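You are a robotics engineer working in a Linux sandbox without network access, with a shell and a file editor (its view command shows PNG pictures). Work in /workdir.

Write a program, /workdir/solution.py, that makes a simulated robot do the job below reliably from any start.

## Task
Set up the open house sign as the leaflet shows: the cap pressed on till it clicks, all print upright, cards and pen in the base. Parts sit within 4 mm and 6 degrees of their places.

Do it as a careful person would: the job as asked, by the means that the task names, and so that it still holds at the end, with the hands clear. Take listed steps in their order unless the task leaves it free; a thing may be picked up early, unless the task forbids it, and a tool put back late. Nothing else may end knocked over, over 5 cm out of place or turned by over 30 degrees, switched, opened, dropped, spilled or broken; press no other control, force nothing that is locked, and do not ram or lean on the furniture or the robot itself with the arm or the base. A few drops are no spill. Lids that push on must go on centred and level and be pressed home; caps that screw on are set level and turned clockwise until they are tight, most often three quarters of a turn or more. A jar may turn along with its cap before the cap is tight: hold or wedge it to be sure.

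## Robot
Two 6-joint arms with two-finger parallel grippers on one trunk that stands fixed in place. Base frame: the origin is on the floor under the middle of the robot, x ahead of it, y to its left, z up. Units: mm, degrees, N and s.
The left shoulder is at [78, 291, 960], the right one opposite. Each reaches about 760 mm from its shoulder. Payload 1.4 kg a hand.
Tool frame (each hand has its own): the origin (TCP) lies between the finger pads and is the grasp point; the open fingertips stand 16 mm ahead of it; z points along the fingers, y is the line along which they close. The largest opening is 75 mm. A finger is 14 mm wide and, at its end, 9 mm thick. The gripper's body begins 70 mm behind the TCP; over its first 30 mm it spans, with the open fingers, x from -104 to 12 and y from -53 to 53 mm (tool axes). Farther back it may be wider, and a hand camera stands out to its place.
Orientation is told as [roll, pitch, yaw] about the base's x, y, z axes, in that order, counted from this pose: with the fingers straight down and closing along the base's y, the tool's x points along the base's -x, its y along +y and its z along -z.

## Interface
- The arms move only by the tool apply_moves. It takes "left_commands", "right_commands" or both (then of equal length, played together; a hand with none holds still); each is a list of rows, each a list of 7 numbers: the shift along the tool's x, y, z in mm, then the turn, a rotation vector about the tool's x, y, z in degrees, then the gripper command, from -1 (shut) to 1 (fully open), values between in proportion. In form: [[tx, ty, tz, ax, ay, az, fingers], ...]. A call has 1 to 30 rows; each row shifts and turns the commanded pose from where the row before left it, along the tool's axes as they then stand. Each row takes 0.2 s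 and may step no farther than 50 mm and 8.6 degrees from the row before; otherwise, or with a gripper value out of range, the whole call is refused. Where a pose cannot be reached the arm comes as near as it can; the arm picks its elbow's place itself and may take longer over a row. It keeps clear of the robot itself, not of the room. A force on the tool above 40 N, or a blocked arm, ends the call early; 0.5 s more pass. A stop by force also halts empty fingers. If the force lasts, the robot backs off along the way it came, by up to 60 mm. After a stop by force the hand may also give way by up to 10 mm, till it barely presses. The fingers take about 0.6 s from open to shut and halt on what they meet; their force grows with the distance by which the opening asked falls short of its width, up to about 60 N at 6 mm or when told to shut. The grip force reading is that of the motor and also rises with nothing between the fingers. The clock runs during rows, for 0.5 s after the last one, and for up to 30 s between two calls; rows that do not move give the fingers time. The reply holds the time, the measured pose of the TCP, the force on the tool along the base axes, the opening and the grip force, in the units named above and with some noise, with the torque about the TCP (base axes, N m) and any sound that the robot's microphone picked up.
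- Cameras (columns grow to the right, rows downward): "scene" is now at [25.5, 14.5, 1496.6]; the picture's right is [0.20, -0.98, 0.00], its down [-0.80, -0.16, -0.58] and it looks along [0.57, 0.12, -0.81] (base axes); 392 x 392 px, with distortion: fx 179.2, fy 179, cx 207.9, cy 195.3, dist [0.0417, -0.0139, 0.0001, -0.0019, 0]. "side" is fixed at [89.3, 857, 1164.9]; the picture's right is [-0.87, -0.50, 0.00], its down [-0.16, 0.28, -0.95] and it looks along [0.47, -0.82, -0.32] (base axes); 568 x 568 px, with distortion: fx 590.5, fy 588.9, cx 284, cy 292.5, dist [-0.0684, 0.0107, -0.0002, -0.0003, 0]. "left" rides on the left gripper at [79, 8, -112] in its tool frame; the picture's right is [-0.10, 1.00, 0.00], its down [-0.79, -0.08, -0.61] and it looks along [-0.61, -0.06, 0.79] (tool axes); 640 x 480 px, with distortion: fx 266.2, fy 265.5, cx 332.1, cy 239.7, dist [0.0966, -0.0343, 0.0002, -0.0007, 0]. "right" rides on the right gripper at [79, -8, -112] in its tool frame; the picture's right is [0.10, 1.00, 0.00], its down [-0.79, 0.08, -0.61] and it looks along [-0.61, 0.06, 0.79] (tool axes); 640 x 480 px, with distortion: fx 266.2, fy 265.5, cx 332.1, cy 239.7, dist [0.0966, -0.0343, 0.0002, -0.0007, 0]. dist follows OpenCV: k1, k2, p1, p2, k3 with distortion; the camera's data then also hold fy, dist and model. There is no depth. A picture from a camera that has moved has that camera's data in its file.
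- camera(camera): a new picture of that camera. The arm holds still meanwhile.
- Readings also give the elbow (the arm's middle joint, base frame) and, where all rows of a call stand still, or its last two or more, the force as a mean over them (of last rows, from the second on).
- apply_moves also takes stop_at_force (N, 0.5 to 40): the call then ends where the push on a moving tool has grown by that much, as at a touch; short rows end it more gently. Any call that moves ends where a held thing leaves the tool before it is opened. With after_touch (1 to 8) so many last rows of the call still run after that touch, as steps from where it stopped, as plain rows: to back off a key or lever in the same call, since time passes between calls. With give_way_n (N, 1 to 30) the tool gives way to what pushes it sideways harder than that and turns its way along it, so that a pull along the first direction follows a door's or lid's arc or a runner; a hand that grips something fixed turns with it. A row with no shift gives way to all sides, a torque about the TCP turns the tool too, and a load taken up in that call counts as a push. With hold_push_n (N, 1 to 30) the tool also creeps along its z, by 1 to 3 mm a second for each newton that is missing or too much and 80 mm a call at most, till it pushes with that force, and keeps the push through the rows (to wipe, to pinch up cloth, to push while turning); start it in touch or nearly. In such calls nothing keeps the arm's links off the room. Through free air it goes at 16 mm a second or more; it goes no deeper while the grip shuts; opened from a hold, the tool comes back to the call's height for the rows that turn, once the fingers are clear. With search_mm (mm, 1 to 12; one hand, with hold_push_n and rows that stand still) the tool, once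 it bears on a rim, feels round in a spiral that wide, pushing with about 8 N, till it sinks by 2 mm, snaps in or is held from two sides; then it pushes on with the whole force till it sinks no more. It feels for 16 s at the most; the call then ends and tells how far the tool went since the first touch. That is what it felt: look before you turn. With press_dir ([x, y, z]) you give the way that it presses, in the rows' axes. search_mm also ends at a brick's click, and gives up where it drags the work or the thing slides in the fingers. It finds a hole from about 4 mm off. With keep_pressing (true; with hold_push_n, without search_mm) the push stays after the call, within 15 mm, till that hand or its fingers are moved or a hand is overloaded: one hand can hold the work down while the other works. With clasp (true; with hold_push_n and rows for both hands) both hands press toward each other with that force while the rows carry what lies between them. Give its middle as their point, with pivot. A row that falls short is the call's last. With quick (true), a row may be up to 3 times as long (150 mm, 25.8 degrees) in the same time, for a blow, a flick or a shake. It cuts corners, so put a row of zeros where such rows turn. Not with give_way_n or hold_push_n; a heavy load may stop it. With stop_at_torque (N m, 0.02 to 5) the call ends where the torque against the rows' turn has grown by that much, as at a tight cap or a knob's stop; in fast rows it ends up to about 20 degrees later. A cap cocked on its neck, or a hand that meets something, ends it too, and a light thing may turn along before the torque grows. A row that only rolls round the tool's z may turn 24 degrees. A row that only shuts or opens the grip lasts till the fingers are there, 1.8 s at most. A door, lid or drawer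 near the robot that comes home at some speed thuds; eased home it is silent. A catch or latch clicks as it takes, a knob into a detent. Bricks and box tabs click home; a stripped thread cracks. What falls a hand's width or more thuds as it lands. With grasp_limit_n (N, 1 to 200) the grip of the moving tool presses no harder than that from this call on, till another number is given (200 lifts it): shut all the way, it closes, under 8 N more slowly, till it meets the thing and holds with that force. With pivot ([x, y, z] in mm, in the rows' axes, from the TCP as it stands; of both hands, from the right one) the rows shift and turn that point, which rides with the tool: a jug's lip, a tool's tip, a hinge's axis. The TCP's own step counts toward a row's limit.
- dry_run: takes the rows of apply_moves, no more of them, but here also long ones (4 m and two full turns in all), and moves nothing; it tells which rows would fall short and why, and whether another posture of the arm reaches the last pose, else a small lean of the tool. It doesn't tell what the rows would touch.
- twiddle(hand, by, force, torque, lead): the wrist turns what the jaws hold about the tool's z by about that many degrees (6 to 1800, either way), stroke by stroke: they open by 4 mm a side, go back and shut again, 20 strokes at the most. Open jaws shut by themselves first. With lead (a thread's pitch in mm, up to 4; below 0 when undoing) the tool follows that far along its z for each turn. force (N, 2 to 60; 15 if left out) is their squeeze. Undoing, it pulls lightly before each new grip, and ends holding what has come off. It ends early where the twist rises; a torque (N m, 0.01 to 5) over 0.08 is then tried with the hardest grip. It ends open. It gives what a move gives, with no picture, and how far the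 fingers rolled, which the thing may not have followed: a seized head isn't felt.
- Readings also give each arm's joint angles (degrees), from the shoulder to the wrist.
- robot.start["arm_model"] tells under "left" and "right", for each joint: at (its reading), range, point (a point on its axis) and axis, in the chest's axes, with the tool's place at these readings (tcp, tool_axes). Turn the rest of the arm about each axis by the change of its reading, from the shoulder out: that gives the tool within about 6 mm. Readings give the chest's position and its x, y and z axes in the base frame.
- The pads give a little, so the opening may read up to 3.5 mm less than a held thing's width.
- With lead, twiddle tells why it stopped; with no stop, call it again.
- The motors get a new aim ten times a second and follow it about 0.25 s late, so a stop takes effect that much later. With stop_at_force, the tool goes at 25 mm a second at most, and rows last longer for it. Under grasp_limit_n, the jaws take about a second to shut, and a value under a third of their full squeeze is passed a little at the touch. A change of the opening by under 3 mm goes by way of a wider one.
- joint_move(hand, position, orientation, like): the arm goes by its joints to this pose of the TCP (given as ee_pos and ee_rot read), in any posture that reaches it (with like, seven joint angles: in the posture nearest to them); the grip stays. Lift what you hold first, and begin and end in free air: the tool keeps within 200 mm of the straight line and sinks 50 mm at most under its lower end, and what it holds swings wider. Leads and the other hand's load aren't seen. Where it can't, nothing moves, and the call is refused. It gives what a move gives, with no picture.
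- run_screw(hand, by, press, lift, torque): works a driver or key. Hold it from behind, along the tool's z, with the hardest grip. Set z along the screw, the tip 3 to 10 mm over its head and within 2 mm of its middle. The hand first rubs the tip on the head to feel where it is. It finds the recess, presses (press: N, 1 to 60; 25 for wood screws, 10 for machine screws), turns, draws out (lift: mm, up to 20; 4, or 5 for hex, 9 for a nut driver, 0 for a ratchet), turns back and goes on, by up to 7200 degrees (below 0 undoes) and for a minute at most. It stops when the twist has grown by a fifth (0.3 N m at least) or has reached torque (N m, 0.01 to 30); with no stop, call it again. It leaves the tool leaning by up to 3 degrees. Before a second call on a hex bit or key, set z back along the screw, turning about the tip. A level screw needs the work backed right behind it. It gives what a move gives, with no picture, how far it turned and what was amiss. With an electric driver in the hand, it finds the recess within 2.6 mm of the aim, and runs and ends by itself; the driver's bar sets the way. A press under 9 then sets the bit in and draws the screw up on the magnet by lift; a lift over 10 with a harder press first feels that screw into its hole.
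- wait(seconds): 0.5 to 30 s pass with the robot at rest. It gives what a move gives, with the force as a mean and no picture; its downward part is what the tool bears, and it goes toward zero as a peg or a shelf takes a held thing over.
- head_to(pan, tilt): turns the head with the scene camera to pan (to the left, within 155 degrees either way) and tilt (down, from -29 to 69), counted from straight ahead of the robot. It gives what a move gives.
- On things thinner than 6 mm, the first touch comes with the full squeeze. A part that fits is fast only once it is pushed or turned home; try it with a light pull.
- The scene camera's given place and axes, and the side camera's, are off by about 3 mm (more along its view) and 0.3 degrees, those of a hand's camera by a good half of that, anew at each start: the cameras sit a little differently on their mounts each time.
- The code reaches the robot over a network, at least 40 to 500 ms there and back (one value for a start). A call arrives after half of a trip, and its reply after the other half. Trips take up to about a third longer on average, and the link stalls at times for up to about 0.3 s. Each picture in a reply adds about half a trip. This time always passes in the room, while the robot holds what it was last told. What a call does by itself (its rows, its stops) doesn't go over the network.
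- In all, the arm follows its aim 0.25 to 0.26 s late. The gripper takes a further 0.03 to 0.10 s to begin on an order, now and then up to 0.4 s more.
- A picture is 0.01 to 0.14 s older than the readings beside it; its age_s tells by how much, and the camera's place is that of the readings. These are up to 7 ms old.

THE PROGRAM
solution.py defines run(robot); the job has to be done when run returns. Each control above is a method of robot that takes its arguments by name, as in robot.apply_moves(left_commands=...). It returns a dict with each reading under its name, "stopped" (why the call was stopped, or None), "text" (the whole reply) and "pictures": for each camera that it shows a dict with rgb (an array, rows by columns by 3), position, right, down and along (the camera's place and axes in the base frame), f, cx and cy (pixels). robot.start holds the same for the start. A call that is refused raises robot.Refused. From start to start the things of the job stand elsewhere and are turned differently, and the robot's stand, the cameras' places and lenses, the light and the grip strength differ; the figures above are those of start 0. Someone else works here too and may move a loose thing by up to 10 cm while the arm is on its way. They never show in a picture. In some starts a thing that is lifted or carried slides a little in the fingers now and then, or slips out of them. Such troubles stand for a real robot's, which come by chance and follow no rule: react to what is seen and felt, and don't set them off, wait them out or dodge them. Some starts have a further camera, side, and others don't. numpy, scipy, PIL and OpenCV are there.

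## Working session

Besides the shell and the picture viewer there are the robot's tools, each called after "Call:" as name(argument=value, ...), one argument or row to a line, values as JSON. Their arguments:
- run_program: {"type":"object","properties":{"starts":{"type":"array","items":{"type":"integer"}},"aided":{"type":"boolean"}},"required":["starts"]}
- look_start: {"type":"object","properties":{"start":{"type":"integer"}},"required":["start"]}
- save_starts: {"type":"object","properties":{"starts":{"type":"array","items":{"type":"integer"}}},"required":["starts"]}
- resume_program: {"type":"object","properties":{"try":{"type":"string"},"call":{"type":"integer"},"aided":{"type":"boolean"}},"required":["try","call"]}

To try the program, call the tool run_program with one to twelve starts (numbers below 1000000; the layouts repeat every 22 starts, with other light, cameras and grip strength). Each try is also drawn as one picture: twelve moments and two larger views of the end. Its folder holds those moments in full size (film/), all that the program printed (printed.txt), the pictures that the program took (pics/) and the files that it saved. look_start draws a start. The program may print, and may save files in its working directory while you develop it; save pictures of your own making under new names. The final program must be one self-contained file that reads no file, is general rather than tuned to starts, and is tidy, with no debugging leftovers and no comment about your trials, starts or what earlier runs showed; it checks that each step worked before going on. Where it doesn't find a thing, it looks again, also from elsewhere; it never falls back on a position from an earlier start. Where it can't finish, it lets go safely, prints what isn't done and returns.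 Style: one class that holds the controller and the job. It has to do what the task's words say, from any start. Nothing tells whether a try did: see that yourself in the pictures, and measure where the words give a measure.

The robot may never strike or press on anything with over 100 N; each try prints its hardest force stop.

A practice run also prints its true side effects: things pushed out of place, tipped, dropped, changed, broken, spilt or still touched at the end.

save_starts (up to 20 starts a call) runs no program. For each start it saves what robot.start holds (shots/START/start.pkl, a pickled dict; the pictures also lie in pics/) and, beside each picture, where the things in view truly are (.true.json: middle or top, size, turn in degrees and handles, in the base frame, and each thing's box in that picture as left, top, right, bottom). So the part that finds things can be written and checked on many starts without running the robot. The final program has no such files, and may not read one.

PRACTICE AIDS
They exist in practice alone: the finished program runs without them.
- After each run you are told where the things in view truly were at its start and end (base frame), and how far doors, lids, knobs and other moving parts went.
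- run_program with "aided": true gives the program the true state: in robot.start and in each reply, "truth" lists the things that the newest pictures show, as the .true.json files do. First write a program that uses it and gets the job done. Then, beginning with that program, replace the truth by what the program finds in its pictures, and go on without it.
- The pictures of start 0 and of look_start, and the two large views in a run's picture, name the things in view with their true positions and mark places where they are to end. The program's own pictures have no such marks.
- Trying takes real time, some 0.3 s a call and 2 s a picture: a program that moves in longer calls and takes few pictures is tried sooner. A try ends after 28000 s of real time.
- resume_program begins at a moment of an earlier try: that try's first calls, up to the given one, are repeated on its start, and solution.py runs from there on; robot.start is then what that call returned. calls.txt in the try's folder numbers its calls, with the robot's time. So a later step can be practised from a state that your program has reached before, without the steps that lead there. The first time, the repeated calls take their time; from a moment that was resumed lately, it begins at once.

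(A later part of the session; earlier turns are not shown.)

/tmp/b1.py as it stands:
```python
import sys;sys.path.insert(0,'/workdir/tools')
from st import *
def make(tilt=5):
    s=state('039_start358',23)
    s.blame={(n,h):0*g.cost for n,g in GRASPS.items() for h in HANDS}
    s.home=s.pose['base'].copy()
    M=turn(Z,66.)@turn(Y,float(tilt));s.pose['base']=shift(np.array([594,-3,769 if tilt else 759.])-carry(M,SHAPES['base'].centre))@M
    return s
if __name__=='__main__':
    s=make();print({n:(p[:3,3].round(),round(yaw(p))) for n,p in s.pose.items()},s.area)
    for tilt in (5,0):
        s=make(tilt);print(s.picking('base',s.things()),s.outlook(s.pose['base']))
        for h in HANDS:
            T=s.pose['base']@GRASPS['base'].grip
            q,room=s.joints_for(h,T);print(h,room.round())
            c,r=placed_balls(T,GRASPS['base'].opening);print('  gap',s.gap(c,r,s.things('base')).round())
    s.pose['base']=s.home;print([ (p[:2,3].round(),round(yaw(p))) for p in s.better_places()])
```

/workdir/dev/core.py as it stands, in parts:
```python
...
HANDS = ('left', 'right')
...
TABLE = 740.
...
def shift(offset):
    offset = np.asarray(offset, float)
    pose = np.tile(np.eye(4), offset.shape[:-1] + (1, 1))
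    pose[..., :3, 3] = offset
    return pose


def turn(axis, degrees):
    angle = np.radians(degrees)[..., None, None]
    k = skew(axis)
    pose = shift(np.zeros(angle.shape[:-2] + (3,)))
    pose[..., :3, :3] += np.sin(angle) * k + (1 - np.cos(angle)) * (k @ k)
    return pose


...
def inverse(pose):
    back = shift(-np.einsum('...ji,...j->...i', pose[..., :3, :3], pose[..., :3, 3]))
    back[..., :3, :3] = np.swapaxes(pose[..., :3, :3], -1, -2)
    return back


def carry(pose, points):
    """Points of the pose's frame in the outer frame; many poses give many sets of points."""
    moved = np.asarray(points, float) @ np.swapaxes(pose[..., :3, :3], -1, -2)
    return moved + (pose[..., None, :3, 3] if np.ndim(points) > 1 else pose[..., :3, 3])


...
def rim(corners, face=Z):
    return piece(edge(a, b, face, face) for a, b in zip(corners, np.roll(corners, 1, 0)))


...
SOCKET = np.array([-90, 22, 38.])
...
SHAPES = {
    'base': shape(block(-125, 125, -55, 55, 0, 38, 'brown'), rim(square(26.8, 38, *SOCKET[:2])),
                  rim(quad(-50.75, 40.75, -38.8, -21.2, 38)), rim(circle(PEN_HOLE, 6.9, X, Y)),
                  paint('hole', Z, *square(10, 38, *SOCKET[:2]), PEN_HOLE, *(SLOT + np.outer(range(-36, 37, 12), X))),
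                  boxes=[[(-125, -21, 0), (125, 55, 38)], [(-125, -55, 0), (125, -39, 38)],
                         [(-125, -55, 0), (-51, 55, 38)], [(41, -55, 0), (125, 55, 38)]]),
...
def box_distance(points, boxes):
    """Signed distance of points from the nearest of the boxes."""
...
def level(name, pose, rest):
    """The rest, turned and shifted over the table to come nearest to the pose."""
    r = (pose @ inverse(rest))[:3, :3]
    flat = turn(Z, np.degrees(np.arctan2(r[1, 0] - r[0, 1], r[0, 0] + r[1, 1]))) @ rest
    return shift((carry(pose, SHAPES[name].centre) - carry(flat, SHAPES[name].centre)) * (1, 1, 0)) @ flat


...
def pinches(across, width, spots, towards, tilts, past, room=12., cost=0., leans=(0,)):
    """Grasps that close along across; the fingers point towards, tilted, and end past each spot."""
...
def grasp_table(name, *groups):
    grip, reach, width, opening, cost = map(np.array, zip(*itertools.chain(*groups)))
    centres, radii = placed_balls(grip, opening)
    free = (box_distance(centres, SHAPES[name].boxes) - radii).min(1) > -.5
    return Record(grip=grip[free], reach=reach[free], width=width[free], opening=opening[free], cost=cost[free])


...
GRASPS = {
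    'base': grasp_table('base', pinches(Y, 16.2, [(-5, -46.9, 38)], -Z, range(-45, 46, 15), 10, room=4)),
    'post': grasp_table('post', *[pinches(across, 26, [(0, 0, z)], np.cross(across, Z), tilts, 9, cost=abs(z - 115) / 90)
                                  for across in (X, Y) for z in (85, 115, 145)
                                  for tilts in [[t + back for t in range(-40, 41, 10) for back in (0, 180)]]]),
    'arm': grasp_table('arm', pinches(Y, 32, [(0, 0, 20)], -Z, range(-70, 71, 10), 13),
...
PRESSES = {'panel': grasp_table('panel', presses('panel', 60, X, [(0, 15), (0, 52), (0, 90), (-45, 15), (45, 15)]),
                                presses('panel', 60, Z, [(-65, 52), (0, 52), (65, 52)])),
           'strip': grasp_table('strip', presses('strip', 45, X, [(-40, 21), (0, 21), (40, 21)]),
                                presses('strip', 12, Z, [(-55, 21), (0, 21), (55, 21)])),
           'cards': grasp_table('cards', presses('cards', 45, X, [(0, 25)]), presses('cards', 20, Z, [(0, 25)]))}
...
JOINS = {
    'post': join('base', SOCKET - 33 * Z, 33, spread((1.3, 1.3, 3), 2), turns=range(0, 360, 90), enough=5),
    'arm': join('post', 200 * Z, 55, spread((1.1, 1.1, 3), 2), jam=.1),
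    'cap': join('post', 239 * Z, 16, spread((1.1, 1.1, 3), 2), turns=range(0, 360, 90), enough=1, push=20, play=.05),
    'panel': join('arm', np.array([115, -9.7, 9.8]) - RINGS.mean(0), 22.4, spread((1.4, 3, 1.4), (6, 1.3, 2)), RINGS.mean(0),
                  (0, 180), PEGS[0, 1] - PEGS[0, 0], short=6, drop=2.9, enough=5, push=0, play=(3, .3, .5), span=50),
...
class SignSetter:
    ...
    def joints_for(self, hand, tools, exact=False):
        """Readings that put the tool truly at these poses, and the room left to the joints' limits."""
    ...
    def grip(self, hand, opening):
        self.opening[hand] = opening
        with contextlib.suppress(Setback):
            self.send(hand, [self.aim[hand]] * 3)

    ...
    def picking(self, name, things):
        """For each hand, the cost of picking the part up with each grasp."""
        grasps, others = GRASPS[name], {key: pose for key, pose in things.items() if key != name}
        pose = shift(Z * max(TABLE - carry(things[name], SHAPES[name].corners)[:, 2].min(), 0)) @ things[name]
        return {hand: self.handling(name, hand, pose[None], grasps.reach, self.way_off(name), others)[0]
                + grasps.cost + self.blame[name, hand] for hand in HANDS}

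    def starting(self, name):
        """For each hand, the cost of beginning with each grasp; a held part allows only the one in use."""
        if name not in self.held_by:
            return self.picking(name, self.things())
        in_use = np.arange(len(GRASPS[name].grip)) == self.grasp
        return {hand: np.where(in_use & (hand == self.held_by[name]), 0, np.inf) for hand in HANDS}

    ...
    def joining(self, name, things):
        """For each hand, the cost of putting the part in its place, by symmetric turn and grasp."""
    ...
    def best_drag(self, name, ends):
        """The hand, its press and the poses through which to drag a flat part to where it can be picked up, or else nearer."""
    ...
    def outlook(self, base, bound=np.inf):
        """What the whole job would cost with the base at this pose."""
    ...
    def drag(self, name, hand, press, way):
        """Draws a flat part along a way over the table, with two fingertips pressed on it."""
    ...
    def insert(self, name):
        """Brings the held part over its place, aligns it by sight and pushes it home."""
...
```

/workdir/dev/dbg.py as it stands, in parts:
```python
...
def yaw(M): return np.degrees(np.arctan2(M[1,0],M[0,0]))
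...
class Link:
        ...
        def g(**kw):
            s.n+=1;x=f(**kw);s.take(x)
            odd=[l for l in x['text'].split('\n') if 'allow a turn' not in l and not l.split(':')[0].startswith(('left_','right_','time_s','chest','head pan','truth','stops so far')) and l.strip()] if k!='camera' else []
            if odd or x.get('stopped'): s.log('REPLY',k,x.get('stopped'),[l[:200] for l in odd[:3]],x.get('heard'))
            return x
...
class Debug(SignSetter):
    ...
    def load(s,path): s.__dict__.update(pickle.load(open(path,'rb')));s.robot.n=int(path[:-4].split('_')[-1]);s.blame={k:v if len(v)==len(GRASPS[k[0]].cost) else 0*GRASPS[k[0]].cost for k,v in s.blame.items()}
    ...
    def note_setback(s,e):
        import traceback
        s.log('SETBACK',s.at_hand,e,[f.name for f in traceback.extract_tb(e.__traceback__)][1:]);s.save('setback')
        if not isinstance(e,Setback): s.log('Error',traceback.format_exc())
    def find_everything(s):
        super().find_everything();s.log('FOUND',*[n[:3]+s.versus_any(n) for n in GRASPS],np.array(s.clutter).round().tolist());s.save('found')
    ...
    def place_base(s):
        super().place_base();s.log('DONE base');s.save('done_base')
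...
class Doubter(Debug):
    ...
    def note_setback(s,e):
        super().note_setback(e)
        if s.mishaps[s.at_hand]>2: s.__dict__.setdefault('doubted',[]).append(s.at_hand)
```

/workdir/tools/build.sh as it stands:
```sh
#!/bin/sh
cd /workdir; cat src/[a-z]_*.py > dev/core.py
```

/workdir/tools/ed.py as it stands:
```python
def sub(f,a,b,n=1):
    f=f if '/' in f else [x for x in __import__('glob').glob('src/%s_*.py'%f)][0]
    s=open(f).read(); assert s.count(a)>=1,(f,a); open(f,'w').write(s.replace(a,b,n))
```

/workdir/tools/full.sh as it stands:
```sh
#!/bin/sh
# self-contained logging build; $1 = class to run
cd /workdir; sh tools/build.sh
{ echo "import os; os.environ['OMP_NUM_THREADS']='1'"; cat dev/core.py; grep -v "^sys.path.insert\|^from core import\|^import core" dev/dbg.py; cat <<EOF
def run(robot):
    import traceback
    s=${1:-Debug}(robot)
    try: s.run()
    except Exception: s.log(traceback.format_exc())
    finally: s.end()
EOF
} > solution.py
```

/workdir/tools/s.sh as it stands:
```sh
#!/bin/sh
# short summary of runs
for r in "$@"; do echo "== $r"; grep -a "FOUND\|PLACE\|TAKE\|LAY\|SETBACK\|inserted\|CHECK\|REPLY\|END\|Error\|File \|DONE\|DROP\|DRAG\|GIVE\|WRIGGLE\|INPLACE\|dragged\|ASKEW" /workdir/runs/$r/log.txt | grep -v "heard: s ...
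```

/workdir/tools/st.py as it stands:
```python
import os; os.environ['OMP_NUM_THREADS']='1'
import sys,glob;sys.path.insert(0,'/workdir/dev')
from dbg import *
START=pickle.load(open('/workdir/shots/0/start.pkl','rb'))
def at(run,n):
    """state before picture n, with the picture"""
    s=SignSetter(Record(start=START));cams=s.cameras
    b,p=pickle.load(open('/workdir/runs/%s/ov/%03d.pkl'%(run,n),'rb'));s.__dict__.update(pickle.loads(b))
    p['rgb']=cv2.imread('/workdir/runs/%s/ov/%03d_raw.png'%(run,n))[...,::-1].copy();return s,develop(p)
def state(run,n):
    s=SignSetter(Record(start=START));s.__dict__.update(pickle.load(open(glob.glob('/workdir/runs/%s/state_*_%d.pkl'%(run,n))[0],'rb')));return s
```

```bash
cd /workdir; grep -a "PLACE \[" runs/0[34][0-9]_start*/log.txt | grep -av -- "->" | awk '{print $NF}' | sort -n | uniq -c | tr '\n' ';'; echo; grep -a -B3 -A1 "the base has been moved" runs/0[2-4][0-9]_start*/log.txt | grep -a "SETBACK" | cut -c1-150; cat > /tmp/b2.py <<'E'
import sys;sys.path.insert(0,'/workdir/tools')
from st import *
seen=set();rng=np.random.default_rng(0);tot=[]
for f in sorted(glob.glob('runs/0[34][0-9]_start*/state_done_base_*.pkl'))[::-1]:
    run=f.split('/')[1];k=int(run.split('start')[1])%22
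    if k in seen: continue
    seen.add(k);s=state(run,int(f[:-4].split('_')[-1])) if 0 else SignSetter(Record(start=START))
    s.__dict__.update(pickle.load(open(f,'rb')));s.blame={(n,h):0*g.cost for n,g in GRASPS.items() for h in HANDS}
    B=s.pose['base'];out=[]
    while len(out)<12:
        a=rng.uniform(0,6.283);d=rng.uniform(30,100)
        P=shift(np.array([np.cos(a),np.sin(a),0])*d)@B@turn(Z,rng.normal()*10)
        things=dict(s.things(),base=P);bad=''
        if box_distance(carry(inverse(s.pose['leaflet'])@P,SHAPES['base'].points),SHAPES['leaflet'].boxes).min()<0: continue
        for n,j in JOINS.items():
            J=s.joining(n,things)
            if not np.isfinite(np.array(list(J.values()))).any(): bad+=n[:2]+','
            things[n]=things[j.on]@j.seat
        out.append(bad)
    tot+=out;print(run,k,B[:2,3].round(),round(yaw(B)),sum(map(bool,out)),[b for b in out if b])
print(np.mean([bool(b) for b in tot]))
E
timeout 550 python /tmp/b2.py
```

```text
      2 inf;      1 41;      1 47;      6 48;      1 49;      2 50;      2 51;      1 53;      3 56;      2 57;      4 58;      5 60;      2 63;      3 64;      2 66;      1 72;
runs/027_start115/log.txt:[71] SETBACK arm the base has been moved ['work', 'bring', 'bring', 'take', 'take', 'travel', 'look', 'look', 'follow_base']
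runs/027_start119/log.txt:[498] SETBACK pen the base has been moved ['work', 'bring', 'bring', 'insert', 'insert', 'carry_to', 'travel', 'look', 'look
runs/031_start272/log.txt:[26] SETBACK base the base has been moved ['work', 'place_base', 'place_base', 'take', 'take', 'confirm', 'look', 'look', 'f
runs/039_start359/log.txt:[394] SETBACK panel the base has been moved ['bring', 'bring', 'drag', 'drag', 'look', 'look', 'follow_base']
runs/039_start359/log.txt:[460] SETBACK panel the base has been moved ['bring', 'bring', 'drag', 'drag', 'look', 'look', 'follow_base']
runs/040_start364/log.txt:[50] SETBACK post the base has been moved ['work', 'bring', 'bring', 'take', 'take', 'take', 'confirm', 'look', 'look', 'fol
040_start369 17 [397.  29.] -79 0 []
040_start368 16 [456. 149.] -12 0 []
040_start367 15 [420. 224.] -146 0 []
040_start366 14 [533. 180.] -22 0 []
040_start365 13 [492. 238.] -6 1 ['pa,']
040_start364 12 [427. -12.] -33 0 []
039_start363 11 [435. 214.] -147 0 []
039_start362 10 [477.  65.] -28 0 []
039_start361 9 [540.  82.] -20 0 []
039_start360 8 [518. 213.] -34 0 []
039_start359 7 [401. 170.] -59 0 []
039_start358 6 [478.  94.] -14 0 []
037_start335 5 [541. 190.] -15 1 ['pa,']
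037_start332 2 [398. 175.] -6 0 []
037_start330 0 [555. 115.] -59 1 ['st,ca,']
036_start329 21 [468. 180.] 11 0 []
036_start327 19 [460. 177.] -9 0 []
036_start326 18 [490. 140.] -8 0 []
030_start262 20 [461. 198.] -174 1 ['pa,']
030_start246 4 [400. 265.] -16 0 []
030_start243 1 [445. 209.] 17 2 ['pa,', 'pa,']
0.023809523809523808
```

```bash
cd /workdir; grep -a "PLACE \[" runs/0[34][0-9]_start*/log.txt | grep -av -- "->" | grep inf; cat > /tmp/e3.py <<'E'
import sys
sys.path.insert(0,'tools')
from ed import sub
sub('d','''PRESSES = {'panel': grasp_table('panel', presses('panel', 60, X, [(0, 15), (0, 52), (0, 90), (-45, 15), (45, 15)]),
                                presses('panel', 60, Z, [(-65, 52), (0, 52), (65, 52)])),
           'strip': grasp_table('strip', presses('strip', 45, X, [(-40, 21), (0, 21), (40, 21)]),
                                presses('strip', 12, Z, [(-55, 21), (0, 21), (55, 21)])),
           'cards': grasp_table('cards', presses('cards', 45, X, [(0, 25)]), presses('cards', 20, Z, [(0, 25)]))}
''','''PRESSES = {'panel': grasp_table('panel', presses('panel', 60, X, [(0, 15), (0, 52), (0, 90), (-45, 15), (45, 15)]),
                                presses('panel', 60, Z, [(-65, 52), (0, 52), (65, 52)])),
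           'strip': grasp_table('strip', presses('strip', 45, X, [(-40, 21), (0, 21), (40, 21)]),
                                presses('strip', 12, Z, [(-55, 21), (0, 21), (55, 21)])),
           'cards': grasp_table('cards', presses('cards', 45, X, [(0, 25)]), presses('cards', 20, Z, [(0, 25)])),
           'base': grasp_table('base', *[pinches(across, 0, [SOCKET + 3.5 * Z], -Z, range(-45, 31, 15), 0, room=0)
                                         for across in (X, Y, -X, -Y)])}
''')
sub('f','''        """The hand, its press and the poses through which to drag a flat part to where it can be picked up, or else nearer."""
        model, things, presses = SHAPES[name], self.things(name), PRESSES[name]
        (left, _, bottom), (right, _, top) = model.boxes[0]
        plate = np.mgrid[left:right:9j, :1, bottom:top:6j].reshape(3, -1).T
''','''        """The hand, its press and the poses through which to drag a part to where it can be picked up, or else nearer."""
        model, things, presses = SHAPES[name], self.things(name), PRESSES[name]
        (left, front, bottom), (right, back, top) = model.boxes[0]
        plate = np.mgrid[left:right:13j, -back:back:6j, 8:9] if name == 'base' else np.mgrid[left:right:9j, :1, bottom:top:6j]
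        plate = plate.reshape(3, -1).T
''')
sub('f','(left, front, bottom)','(left, _, bottom)')
sub('f','''        middle = carry(flat, model.centre)
        moves = self.rng.normal(size=(1500, 1, 3)) * (70, 70, 45) * np.linspace(0, 1, 9)[:, None]
        slides = shift(middle + moves * (1, 1, 0)) @ turn(Z, moves[..., 2]) @ shift(-middle)
''','''        pivot = carry(flat, SOCKET if name == 'base' else model.centre)
        moves = self.rng.normal(size=(1500, 1, 3)) * (70, 70, 45) * np.linspace(0, 1, 9)[:, None]
        if name == 'base':     # it trails behind its socket
            moves[..., 2] = np.degrees(np.cross(pivot - flat[:3, 3], moves)[..., 2] / TRAIL ** 2)
        slides = shift(pivot + moves * (1, 1, 0)) @ turn(Z, moves[..., 2]) @ shift(-pivot)
''')
sub('f','''        cost += raised / 2 + 6 * (1 - presses.grip[:, 1, 2])
''','''        cost += raised / 2 + 6 * (1 + (flat @ presses.grip)[:, 2, 2])
''')
sub('d','''EASY_JOB = 54 ''','''TRAIL = 118       # the radius of the base's friction on the table, about its socket
EASY_JOB = 54 ''')
sub('g','''        """Draws a flat part along a way over the table, with two fingertips pressed on it."""
''','''        """Draws a part along a way over the table, with the fingertips pressed on its face or set into the base's socket."""
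''')
sub('g','''        q = self.joints_for(hand, shift(-5 * Z) @ way @ grip, True)[0]
        path = np.vstack([q[:1]] * 4 + [np.linspace(a, b, 6)[1:] for a, b in zip(q, q[1:])])
''','''        q = self.joints_for(hand, shift(-(13 if name == 'base' else 5) * Z) @ way @ grip, True)[0]
        path = np.vstack([q[:1]] * 4 + [np.linspace(a, b, 6)[1:] for a, b in zip(q, q[1:])])
''')
sub('g','''        """Sets the base where the arms can build the sign on it."""
        for place in self.better_places():
''','''        """Sets the base where the arms can build the sign on it; from where it cannot be gripped, it is first dragged."""
        for _ in range(3):
            if self.prospect() < np.inf or np.isfinite(list(self.starting('base').values())).any():
                break
            self.drag('base', *self.best_drag('base', dict.fromkeys(HANDS, np.zeros(1))))
        for place in self.better_places():
''')
sub('f','''    def better_places(self):
        """The places by which to take the base, one grasp each, if the job gains more than that costs."""
        standing = not self.held_by and self.pose['base'][2, 2] > np.cos(np.radians(2.5))
        best, bound = [], self.outlook(self.pose['base']) if standing else np.inf
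''','''    def prospect(self):
        """What the whole job would cost with the base left as it is."""
        standing = not self.held_by and self.pose['base'][2, 2] > np.cos(np.radians(2.5))
        return self.outlook(self.pose['base']) if standing else np.inf

    def better_places(self):
        """The places by which to take the base, one grasp each, if the job gains more than that costs."""
        best, bound = [], self.prospect()
''')
E
python /tmp/e3.py; sh tools/build.sh; cat > /tmp/b3.py <<'E'
import sys;sys.path.insert(0,'/tmp')
from b1 import *
print(len(PRESSES['base'].cost));print(np.c_[PRESSES['base'].grip[:,:3,2],PRESSES['base'].grip[:,:3,0]].round(2))
for tilt in (5,0):
    s=make(tilt);t=time.time()
    h,p,way=s.best_drag('base',dict.fromkeys(HANDS,np.zeros(1)))
    print(h,p,(way[0]@PRESSES['base'].grip[p])[:3,[0,2]].T,way[0][:3,3],'->',way[-1][:3,3],yaw(way[-1]),time.time()-t)
    s.pose['base']=level('base',way[-1],shift(TABLE*Z));print(s.picking('base',s.things()),[ (p[:2,3].round(),round(yaw(p))) for p in s.better_places()])
E
python /tmp/b3.py
```

```text
runs/040_start369/log.txt:[492] PLACE [ 164.6 -272.8] -2 inf
runs/040_start369/log.txt:[604] PLACE [ 164.9 -264.1] -1 inf
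46
[[ 0.  -0.7 -0.7  0.   0.7 -0.7]
 [ 0.  -0.7 -0.7  0.  -0.7  0.7]
 [ 0.  -0.5 -0.9  0.   0.9 -0.5]
 [ 0.  -0.5 -0.9  0.  -0.9  0.5]
 [ 0.  -0.3 -1.   0.   1.  -0.3]
 [ 0.  -0.3 -1.   0.  -1.   0.3]
 [ 0.   0.  -1.  -0.   1.   0. ]
 [ 0.   0.  -1.   0.  -1.   0. ]
 [ 0.   0.3 -1.  -0.   1.   0.3]
 [ 0.   0.3 -1.   0.  -1.  -0.3]
 [ 0.   0.5 -0.9 -0.   0.9  0.5]
 [ 0.   0.5 -0.9  0.  -0.9 -0.5]
 [ 0.7  0.  -0.7 -0.7  0.  -0.7]
 [ 0.7  0.  -0.7  0.7  0.   0.7]
 [ 0.5  0.  -0.9 -0.9  0.  -0.5]
 [ 0.5  0.  -0.9  0.9  0.   0.5]
 [ 0.3  0.  -1.  -1.   0.  -0.3]
 [ 0.3  0.  -1.   1.   0.   0.3]
 [ 0.   0.  -1.  -1.   0.   0. ]
 [ 0.   0.  -1.   1.   0.   0. ]
 [-0.3  0.  -1.  -1.   0.   0.3]
 [-0.3  0.  -1.   1.   0.  -0.3]
 [-0.5  0.  -0.9 -0.9  0.   0.5]
 [-0.5  0.  -0.9  0.9  0.  -0.5]
 [ 0.   0.7 -0.7  0.  -0.7 -0.7]
 [ 0.   0.5 -0.9  0.  -0.9 -0.5]
 [ 0.   0.5 -0.9 -0.   0.9  0.5]
 [ 0.   0.3 -1.   0.  -1.  -0.3]
 [ 0.   0.3 -1.  -0.   1.   0.3]
 [ 0.   0.  -1.   0.  -1.   0. ]
 [ 0.   0.  -1.  -0.   1.   0. ]
 [ 0.  -0.3 -1.   0.  -1.   0.3]
 [ 0.  -0.3 -1.   0.   1.  -0.3]
 [ 0.  -0.5 -0.9  0.  -0.9  0.5]
 [ 0.  -0.5 -0.9  0.   0.9 -0.5]
 [-0.7  0.  -0.7  0.7  0.  -0.7]
 [-0.5  0.  -0.9  0.9  0.  -0.5]
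 [-0.5  0.  -0.9 -0.9  0.   0.5]
 [-0.3  0.  -1.   1.   0.  -0.3]
 [-0.3  0.  -1.  -1.   0.   0.3]
 [ 0.   0.  -1.   1.   0.   0. ]
 [ 0.   0.  -1.  -1.   0.   0. ]
 [ 0.3  0.  -1.   1.   0.   0.3]
 [ 0.3  0.  -1.  -1.   0.  -0.3]
 [ 0.5  0.  -0.9  0.9  0.   0.5]
 [ 0.5  0.  -0.9 -0.9  0.  -0.5]]
right 14 [[-0.4 -0.8 -0.4]
 [ 0.2  0.4 -0.9]] [593.3  -4.5 750.1] -> [560.2 -17.3 750.1] 48.66197134775604 6.43774151802063
{'left': array([inf, inf, inf, inf, inf, inf, inf, inf, inf, inf]), 'right': array([1.7, 6.3, inf, inf, inf, inf, inf, inf, inf, inf])} [(array([475.,  58.]), -22)]
right 14 [[-0.4 -0.8 -0.5]
 [ 0.2  0.5 -0.9]] [594.  -3. 740.] -> [549.2  -8.7 740. ] 36.358259076302744 5.9589924812316895
{'left': array([inf, inf, inf, inf, inf, inf, inf, inf, inf, inf]), 'right': array([1.5, 1.8, inf, inf, inf, inf, inf, inf, inf, inf])} [(array([475.,  58.]), -22)]
```

```bash
cd /workdir; cat > /tmp/e4.py <<'E'
import sys
sys.path.insert(0,'tools')
from ed import sub
sub('d','''           'base': grasp_table('base', *[pinches(across, 0, [SOCKET + 3.5 * Z], -Z, range(-45, 31, 15), 0, room=0)
                                         for across in (X, Y, -X, -Y)])}
''','''           'base': grasp_table('base', hooks(X), hooks(Y))}
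''')
sub('d','''PRESSES = {'panel':''','''def hooks(across):
    """The shut fingers just over the base's socket, leaning so that their wide side stays off its rim."""
    return [row for row in pinches(across, 0, [SOCKET + 3.5 * Z], -Z, range(-40, 41, 20), 0, room=0) if row[0][2, 0] < .1]


PRESSES = {'panel':''')
E
python /tmp/e4.py; cat >> dev/dbg.py <<'E'
class Hauler(Debug):
    """drags the base once, or lets it fall on its way; ends when the base is placed"""
    def prospect(s):
        return super().prospect()
    def work(s):
        try:
            if s.area is None: s.find_everything()
            if abs(s.pose['base'][0,3]-555)+abs(s.pose['base'][1,3]-35)>25 and not s.__dict__.get('hauled') and not s.mishaps['base']:
                s.hauled=True;s.at_hand='base'
                for _ in range(2): s.drag('base',*s.best_drag('base',dict.fromkeys(HANDS,np.zeros(1))))
            s.at_hand='base';s.place_base()
        except Exception as e: s.note_setback(e);raise
E
sh tools/full.sh Hauler; python /tmp/b3.py | tail -4; python -c "import solution"
```

```text
{'left': array([inf, inf, inf, inf, inf, inf, inf, inf, inf, inf]), 'right': array([1.7, 6.3, inf, inf, inf, inf, inf, inf, inf, inf])} [(array([475.,  58.]), -22)]
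right 7 [[-0.4 -0.9 -0.3]
 [ 0.1  0.3 -0.9]] [594.  -3. 740.] -> [549.2  -8.7 740. ] 36.358259076302744 3.7983038425445557
{'left': array([inf, inf, inf, inf, inf, inf, inf, inf, inf, inf]), 'right': array([1.5, 1.8, inf, inf, inf, inf, inf, inf, inf, inf])} [(array([475.,  58.]), -22)]
```

Call:
run_program(
  starts=[380,371,373,375,377,379],
  aided=true,
)

```text
start 380: the program ran to its end; ended at 148 s after 51 calls; force stops 0; side effects: none; picture: runs/042_start380/film.png
truly, at the start (base frame, mm): sign base middle [555.0, 35.0, 759.0], turned 57.0 degrees; sign post middle [527.0, 226.0, 753.0], turned -96.0 degrees; sign arm middle [559.0, 299.0, 763.0], turned 3.0 degrees; sign panel middle [624.0, -213.0, 815.0], turned -96.0 degrees; open house strip middle [569.0, -207.0, 767.0], turned -96.0 degrees; business card pack middle [375.0, -55.0, 748.0], turned -96.0 degrees; pen middle [457.0, -296.0, 756.0], turned -109.0 degrees; post cap middle [373.0, 320.0, 758.0], turned 16.0 degrees; pen rest middle [457.0, -296.0, 747.0], turned -109.0 degrees
truly, at the end (base frame, mm): sign base middle [469.0, 117.0, 759.0], turned -10.0 degrees; sign post middle [527.0, 226.0, 753.0], turned -96.0 degrees; sign arm middle [559.0, 299.0, 763.0], turned 3.0 degrees; sign panel middle [624.0, -213.0, 815.0], turned -96.0 degrees; open house strip middle [569.0, -207.0, 767.0], turned -96.0 degrees; business card pack middle [375.0, -55.0, 748.0], turned -96.0 degrees; pen middle [457.0, -296.0, 756.0], turned -109.0 degrees; post cap middle [373.0, 320.0, 758.0], turned 16.0 degrees; silk gladiolus middle [474.0, 525.0, 776.0], turned -90.0 degrees; silk gladiolus middle [474.0, 600.0, 776.0], turned -90.0 degrees; stem rest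 middle [466.0, 600.0, 759.0], turned -90.0 degrees; silk gladiolus middle [474.0, 675.0, 776.0], turned -90.0 degrees; pen rest middle [457.0, -296.0, 747.0], turned -109.0 degrees
Not in place: post, arm, cap, panel, strip, cards, pen.

start 371: the program ran to its end; ended at 183 s after 45 calls; force stops 0; side effects: none; picture: runs/042_start371/film.png
truly, at the start (base frame, mm): sign base middle [514.0, 136.0, 759.0], turned -11.0 degrees; sign post middle [515.0, 310.0, 753.0], turned -82.0 degrees; sign arm middle [560.0, 433.0, 763.0], turned 11.0 degrees; sign panel middle [621.0, -65.0, 815.0], turned -77.0 degrees; open house strip middle [566.0, -77.0, 767.0], turned -77.0 degrees; business card pack middle [366.0, -96.0, 748.0], turned -82.0 degrees; pen middle [480.0, -224.0, 756.0], turned -93.0 degrees; post cap middle [460.0, 521.0, 758.0], turned 157.0 degrees; pen rest middle [480.0, -224.0, 747.0], turned -93.0 degrees; slotted holder middle [593.0, -71.0, 749.0], turned -77.0 degrees
truly, at the end (base frame, mm): sign base middle [478.0, 175.0, 759.0], turned -18.0 degrees; sign post middle [515.0, 310.0, 753.0], turned -82.0 degrees; sign arm middle [560.0, 433.0, 763.0], turned 11.0 degrees; sign panel middle [621.0, -65.0, 815.0], turned -77.0 degrees; open house strip middle [566.0, -77.0, 767.0], turned -77.0 degrees; business card pack middle [366.0, -96.0, 748.0], turned -82.0 degrees; pen middle [480.0, -224.0, 756.0], turned -93.0 degrees; post cap middle [460.0, 521.0, 758.0], turned 157.0 degrees; silk gladiolus middle [524.0, 625.0, 776.0], turned -90.0 degrees; silk gladiolus middle [524.0, 700.0, 776.0], turned -90.0 degrees; stem rest middle [516.0, 700.0, 759.0], turned -90.0 degrees
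Not in place: post, arm, cap, panel, strip, cards, pen.

start 373: the program ran to its end; ended at 190 s after 50 calls; force stops 0; side effects: none; picture: runs/042_start373/film.png
truly, at the start (base frame, mm): sign base middle [467.0, 180.0, 759.0], turned 11.0 degrees; sign post middle [485.0, 392.0, 753.0], turned -81.0 degrees; sign arm middle [355.0, 545.0, 763.0], turned -13.0 degrees; sign panel middle [590.0, -35.0, 815.0], turned -111.0 degrees; open house strip middle [538.0, -15.0, 767.0], turned -111.0 degrees; business card pack middle [346.0, 6.0, 748.0], turned -101.0 degrees; pen middle [349.0, -105.0, 756.0], turned -76.0 degrees; post cap middle [268.0, 294.0, 758.0], turned 173.0 degrees; pen rest middle [349.0, -105.0, 747.0], turned -76.0 degrees; slotted holder middle [564.0, -25.0, 749.0], turned -111.0 degrees
truly, at the end (base frame, mm): sign base middle [474.0, 198.0, 759.0], turned 1.0 degrees; sign post middle [485.0, 392.0, 753.0], turned -81.0 degrees; sign arm middle [355.0, 545.0, 763.0], turned -13.0 degrees; sign panel middle [590.0, -35.0, 815.0], turned -111.0 degrees; open house strip middle [538.0, -15.0, 767.0], turned -111.0 degrees; business card pack middle [346.0, 6.0, 748.0], turned -101.0 degrees; pen middle [349.0, -105.0, 756.0], turned -76.0 degrees; post cap middle [268.0, 294.0, 758.0], turned 173.0 degrees; silk gladiolus middle [424.0, 725.0, 776.0], turned -90.0 degrees; silk gladiolus middle [424.0, 800.0, 776.0], turned -90.0 degrees; stem rest middle [416.0, 800.0, 759.0], turned -90.0 degrees
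Setback with the base: the base has been moved.
Not in place: post, arm, cap, panel, strip, cards, pen.

start 375: the program ran to its end; ended at 135 s after 40 calls; force stops 0; side effects: none; picture: runs/042_start375/film.png
truly, at the start (base frame, mm): sign base middle [447.0, 206.0, 759.0], turned 17.0 degrees; sign post middle [444.0, 340.0, 753.0], turned -91.0 degrees; sign arm middle [446.0, 463.0, 763.0], turned 11.0 degrees; sign panel middle [571.0, -38.0, 815.0], turned -90.0 degrees; open house strip middle [515.0, -39.0, 767.0], turned -90.0 degrees; business card pack middle [348.0, 40.0, 748.0], turned -99.0 degrees; pen middle [382.0, -113.0, 756.0], turned -107.0 degrees; post cap middle [593.0, 547.0, 758.0], turned -11.0 degrees; pen rest middle [382.0, -113.0, 747.0], turned -107.0 degrees; silk gladiolus middle [474.0, 675.0, 776.0], turned -90.0 degrees; stem rest middle [466.0, 750.0, 759.0], turned -90.0 degrees; silk gladiolus middle [474.0, 750.0, 776.0], turned -90.0 degrees
truly, at the end (base frame, mm): sign base middle [382.0, 207.0, 759.0], turned 17.0 degrees; sign post middle [444.0, 340.0, 753.0], turned -91.0 degrees; sign arm middle [446.0, 463.0, 763.0], turned 11.0 degrees; sign panel middle [571.0, -38.0, 815.0], turned -90.0 degrees; open house strip middle [515.0, -39.0, 767.0], turned -90.0 degrees; business card pack middle [348.0, 40.0, 748.0], turned -99.0 degrees; pen middle [382.0, -113.0, 756.0], turned -107.0 degrees; post cap middle [593.0, 547.0, 758.0], turned -11.0 degrees; silk gladiolus middle [474.0, 675.0, 776.0], turned -90.0 degrees; silk gladiolus middle [474.0, 750.0, 776.0], turned -90.0 degrees; stem rest middle [466.0, 750.0, 759.0], turned -90.0 degrees
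Setback with the base: the base has been moved.
Not in place: post, arm, cap, panel, strip, cards, pen.

start 377: the program ran to its end; ended at 267 s after 78 calls; force stops 0; side effects: none; picture: runs/042_start377/film.png
truly, at the start (base frame, mm): sign base middle [517.0, 172.0, 759.0], turned 175.0 degrees; sign post middle [424.0, 292.0, 753.0], turned -87.0 degrees; sign arm middle [474.0, 363.0, 763.0], turned 3.0 degrees; sign panel middle [569.0, -186.0, 815.0], turned -79.0 degrees; open house strip middle [514.0, -197.0, 767.0], turned -79.0 degrees; business card pack middle [315.0, -50.0, 748.0], turned -76.0 degrees; pen middle [394.0, -200.0, 756.0], turned -73.0 degrees; post cap middle [293.0, 454.0, 758.0], turned -123.0 degrees; pen rest middle [394.0, -200.0, 747.0], turned -73.0 degrees; slotted holder middle [542.0, -192.0, 749.0], turned -79.0 degrees
truly, at the end (base frame, mm): sign base middle [519.0, 98.0, 759.0], turned -51.0 degrees; sign post middle [424.0, 292.0, 753.0], turned -87.0 degrees; sign arm middle [474.0, 363.0, 763.0], turned 3.0 degrees; sign panel middle [569.0, -186.0, 815.0], turned -79.0 degrees; open house strip middle [514.0, -197.0, 767.0], turned -79.0 degrees; business card pack middle [315.0, -50.0, 748.0], turned -76.0 degrees; pen middle [394.0, -200.0, 756.0], turned -73.0 degrees; post cap middle [293.0, 454.0, 758.0], turned -123.0 degrees; silk gladiolus middle [474.0, 575.0, 776.0], turned -90.0 degrees; silk gladiolus middle [474.0, 650.0, 776.0], turned -90.0 degrees; stem rest middle [466.0, 650.0, 759.0], turned -90.0 degrees; silk gladiolus middle [474.0, 725.0, 776.0], turned -90.0 degrees
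Not in place: post, arm, cap, panel, strip, cards, pen.

start 379: the program ran to its end; ended at 315 s after 94 calls; force stops 0; side effects: none; picture: runs/042_start379/film.png
truly, at the start (base frame, mm): sign base middle [570.0, 182.0, 759.0], turned -149.0 degrees; sign post middle [546.0, 328.0, 753.0], turned -92.0 degrees; sign arm middle [373.0, 256.0, 763.0], turned -92.0 degrees; sign panel middle [638.0, -96.0, 815.0], turned -73.0 degrees; open house strip middle [585.0, -112.0, 767.0], turned -73.0 degrees; business card pack middle [481.0, -3.0, 748.0], turned -63.0 degrees; pen middle [389.0, -187.0, 756.0], turned -117.0 degrees; post cap middle [420.0, 458.0, 758.0], turned -74.0 degrees; pen rest middle [389.0, -187.0, 747.0], turned -117.0 degrees
truly, at the end (base frame, mm): sign base middle [544.0, 157.0, 759.0], turned -15.0 degrees; sign post middle [546.0, 328.0, 753.0], turned -92.0 degrees; sign arm middle [373.0, 256.0, 763.0], turned -92.0 degrees; sign panel middle [638.0, -96.0, 815.0], turned -73.0 degrees; open house strip middle [585.0, -112.0, 767.0], turned -73.0 degrees; business card pack middle [481.0, -3.0, 748.0], turned -63.0 degrees; pen middle [389.0, -187.0, 756.0], turned -117.0 degrees; post cap middle [420.0, 458.0, 758.0], turned -74.0 degrees; silk gladiolus middle [524.0, 625.0, 776.0], turned -90.0 degrees; silk gladiolus middle [524.0, 700.0, 776.0], turned -90.0 degrees; stem rest middle [516.0, 700.0, 759.0], turned -90.0 degrees
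Not in place: post, arm, cap, panel, strip, cards, pen.
```

```bash
cd /workdir; sh tools/s.sh 042_start380 042_start371 042_start373 042_start375 042_start377 042_start379 | grep -av "FOUND\|END\|DONE" | cut -c1-170; sed -n '/DRAG/,/SETBACK/p' runs/042_start375/log.txt | cut -c1-150 | head -20
```

```text
== 042_start380
[25] PLACE [556.5  38.1] 57 inf -> [468.5 117.3] -10 59
[25] TAKE base right 0
[36] LAY base [468.5 117.3 740. ] -10
== 042_start371
[23] DRAG base left 2 [-0. -0. -1.] [515.6 137.5 759. ] -11 -> [469.  153.6 759. ] -6
[33] dragged [474.9 151.8 759. ] -7
[33] DRAG base left 8 [-0. -0. -1.] [474.9 151.8 759. ] -7 -> [474.8 171.5 759. ] -25
[42] dragged [479.6 175.9 759.2] -19
[42] PLACE [479.6 175.8] -19 61
== 042_start373
[23] DRAG base left 2 [-0. -0. -1.] [468.5 180.4 759. ] 11 -> [484.7 196.4 759. ] -5
[32] dragged [480.3 200.4 759.1] 4
[32] DRAG base left 2 [ 0. -0. -1.] [480.3 200.4 759.1] 4 -> [435.6 215.6 759.1] -3
[40] SETBACK base the base has been moved ['drag', 'drag', 'look', 'look', 'follow_base']
[47] PLACE [475.7 199.1] 1 58
== 042_start375
[25] WRIGGLE left False 29 -> 29
[25] WRIGGLE right False 119 -> 119
[28] DRAG base left 2 [ 0. -0. -1.] [447.2 209.5 759. ] 17 -> [452.9 227.7 759. ] -1
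[31] SETBACK base the base has been moved ['drag', 'drag', 'confirm', 'look', 'look', 'follow_base']
[37] PLACE [381.6 210.5] 17 52
== 042_start377
[23] DRAG base left 11 [ 0.6 -0.1 -0.8] [517.6 174.3 759. ] 175 -> [487.5 168.8 759. ] 161
[32] dragged [495.4 166.6 759. ] 167
[32] DRAG base left 10 [ 0.3 -0.1 -0.9] [495.4 166.6 759. ] 167 -> [455.9 193.  759. ] 173
[41] dragged [470.  187.2 759.1] 170
[41] PLACE [470.  187.2] 170 79 -> [517.   99.5] -99 inf -> [518.7 102. ] -51 45
[41] TAKE base left 5
[50] LAY base [517.   99.5 740. ] -99
[58] TAKE base left 1
[68] LAY base [518.7 102.  740. ] -51
== 042_start379
[34] DRAG base left 11 [ 0.6  0.3 -0.8] [569.3 182.7 759. ] -149 -> [533.9 161.3 759. ] -159
[43] dragged [549. 168. 759.] -155
[43] DRAG base left 11 [ 0.6  0.3 -0.8] [549. 168. 759.] -155 -> [529.3 148.3 759. ] -170
[52] dragged [537.2 153.2 758.9] -163
[52] PLACE [537.2 153.3] -163 inf -> [571.3 163.2] -90 inf -> [543. 159.] -15 55
[52] TAKE base left 7
[61] LAY base [571.3 163.2 740. ] -90
[71] TAKE base left 1
[81] LAY base [543. 159. 740.] -15
[28] DRAG base left 2 [ 0. -0. -1.] [447.2 209.5 759. ] 17 -> [452.9 227.7 759. ] -1
[31] find base 0.39(385,208,760 yaw 17) 0.00(518,261,759 yaw -148)
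[31] tracked base 0.97
[31] SETBACK base the base has been moved ['drag', 'drag', 'confirm', 'look', 'look', 'follow_base']
```

```bash
cd /workdir && sh tools/build.sh && cp dev/core.py solution.py && wc -l solution.py && awk 'length>130{print FILENAME": "FNR": "length}' solution.py; python -m pyflakes solution.py 2>&1 | head; grep -n -i -E "truth|debug|open\(|imwrite|pickle|start [0-9]" solution.py | head -20; diff /tmp/sol_041.py solution.py
```

```text
2235 solution.py
solution.py: 300: 137
solution.py: 626: 133
solution.py: 725: 133
solution.py: 1374: 131
solution.py: 1636: 134
python3.13: No module named pyflakes
735a736,740
> def hooks(across):
>     """The shut fingers just over the base's socket, leaning so that their wide side stays off its rim."""
>     return [row for row in pinches(across, 0, [SOCKET + 3.5 * Z], -Z, range(-40, 41, 20), 0, room=0) if row[0][2, 0] < .1]
> 
> 
740c745,746
<            'cards': grasp_table('cards', presses('cards', 45, X, [(0, 25)]), presses('cards', 20, Z, [(0, 25)]))}
---
>            'cards': grasp_table('cards', presses('cards', 45, X, [(0, 25)]), presses('cards', 20, Z, [(0, 25)])),
>            'base': grasp_table('base', hooks(X), hooks(Y))}
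776a783
> TRAIL = 118       # the radius of the base's friction on the table, about its socket
1589c1596
<         """The hand, its press and the poses through which to drag a flat part to where it can be picked up, or else nearer."""
---
>         """The hand, its press and the poses through which to drag a part to where it can be picked up, or else nearer."""
1591,1592c1598,1600
<         (left, _, bottom), (right, _, top) = model.boxes[0]
<         plate = np.mgrid[left:right:9j, :1, bottom:top:6j].reshape(3, -1).T
---
>         (left, _, bottom), (right, back, top) = model.boxes[0]
>         plate = np.mgrid[left:right:13j, -back:back:6j, 8:9] if name == 'base' else np.mgrid[left:right:9j, :1, bottom:top:6j]
>         plate = plate.reshape(3, -1).T
1599c1607
<         middle = carry(flat, model.centre)
---
>         pivot = carry(flat, SOCKET if name == 'base' else model.centre)
1601c1609,1611
<         slides = shift(middle + moves * (1, 1, 0)) @ turn(Z, moves[..., 2]) @ shift(-middle)
---
>         if name == 'base':     # it trails behind its socket
>             moves[..., 2] = np.degrees(np.cross(pivot - flat[:3, 3], moves)[..., 2] / TRAIL ** 2)
>         slides = shift(pivot + moves * (1, 1, 0)) @ turn(Z, moves[..., 2]) @ shift(-pivot)
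1614c1624
<         cost += raised / 2 + 6 * (1 - presses.grip[:, 1, 2])
---
>         cost += raised / 2 + 6 * (1 + (flat @ presses.grip)[:, 2, 2])
1632a1643,1647
>     def prospect(self):
>         """What the whole job would cost with the base left as it is."""
>         standing = not self.held_by and self.pose['base'][2, 2] > np.cos(np.radians(2.5))
>         return self.outlook(self.pose['base']) if standing else np.inf
> 
1635,1636c1650
<         standing = not self.held_by and self.pose['base'][2, 2] > np.cos(np.radians(2.5))
<         best, bound = [], self.outlook(self.pose['base']) if standing else np.inf
---
>         best, bound = [], self.prospect()
1831c1845
<         """Draws a flat part along a way over the table, with two fingertips pressed on it."""
---
>         """Draws a part along a way over the table, with the fingertips pressed on its face or set into the base's socket."""
1836c1850
<         q = self.joints_for(hand, shift(-5 * Z) @ way @ grip, True)[0]
---
>         q = self.joints_for(hand, shift(-(13 if name == 'base' else 5) * Z) @ way @ grip, True)[0]
1982c1996,2000
<         """Sets the base where the arms can build the sign on it."""
---
>         """Sets the base where the arms can build the sign on it; from where it cannot be gripped, it is first dragged."""
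>         for _ in range(3):
>             if self.prospect() < np.inf or np.isfinite(list(self.starting('base').values())).any():
>                 break
>             self.drag('base', *self.best_drag('base', dict.fromkeys(HANDS, np.zeros(1))))
```

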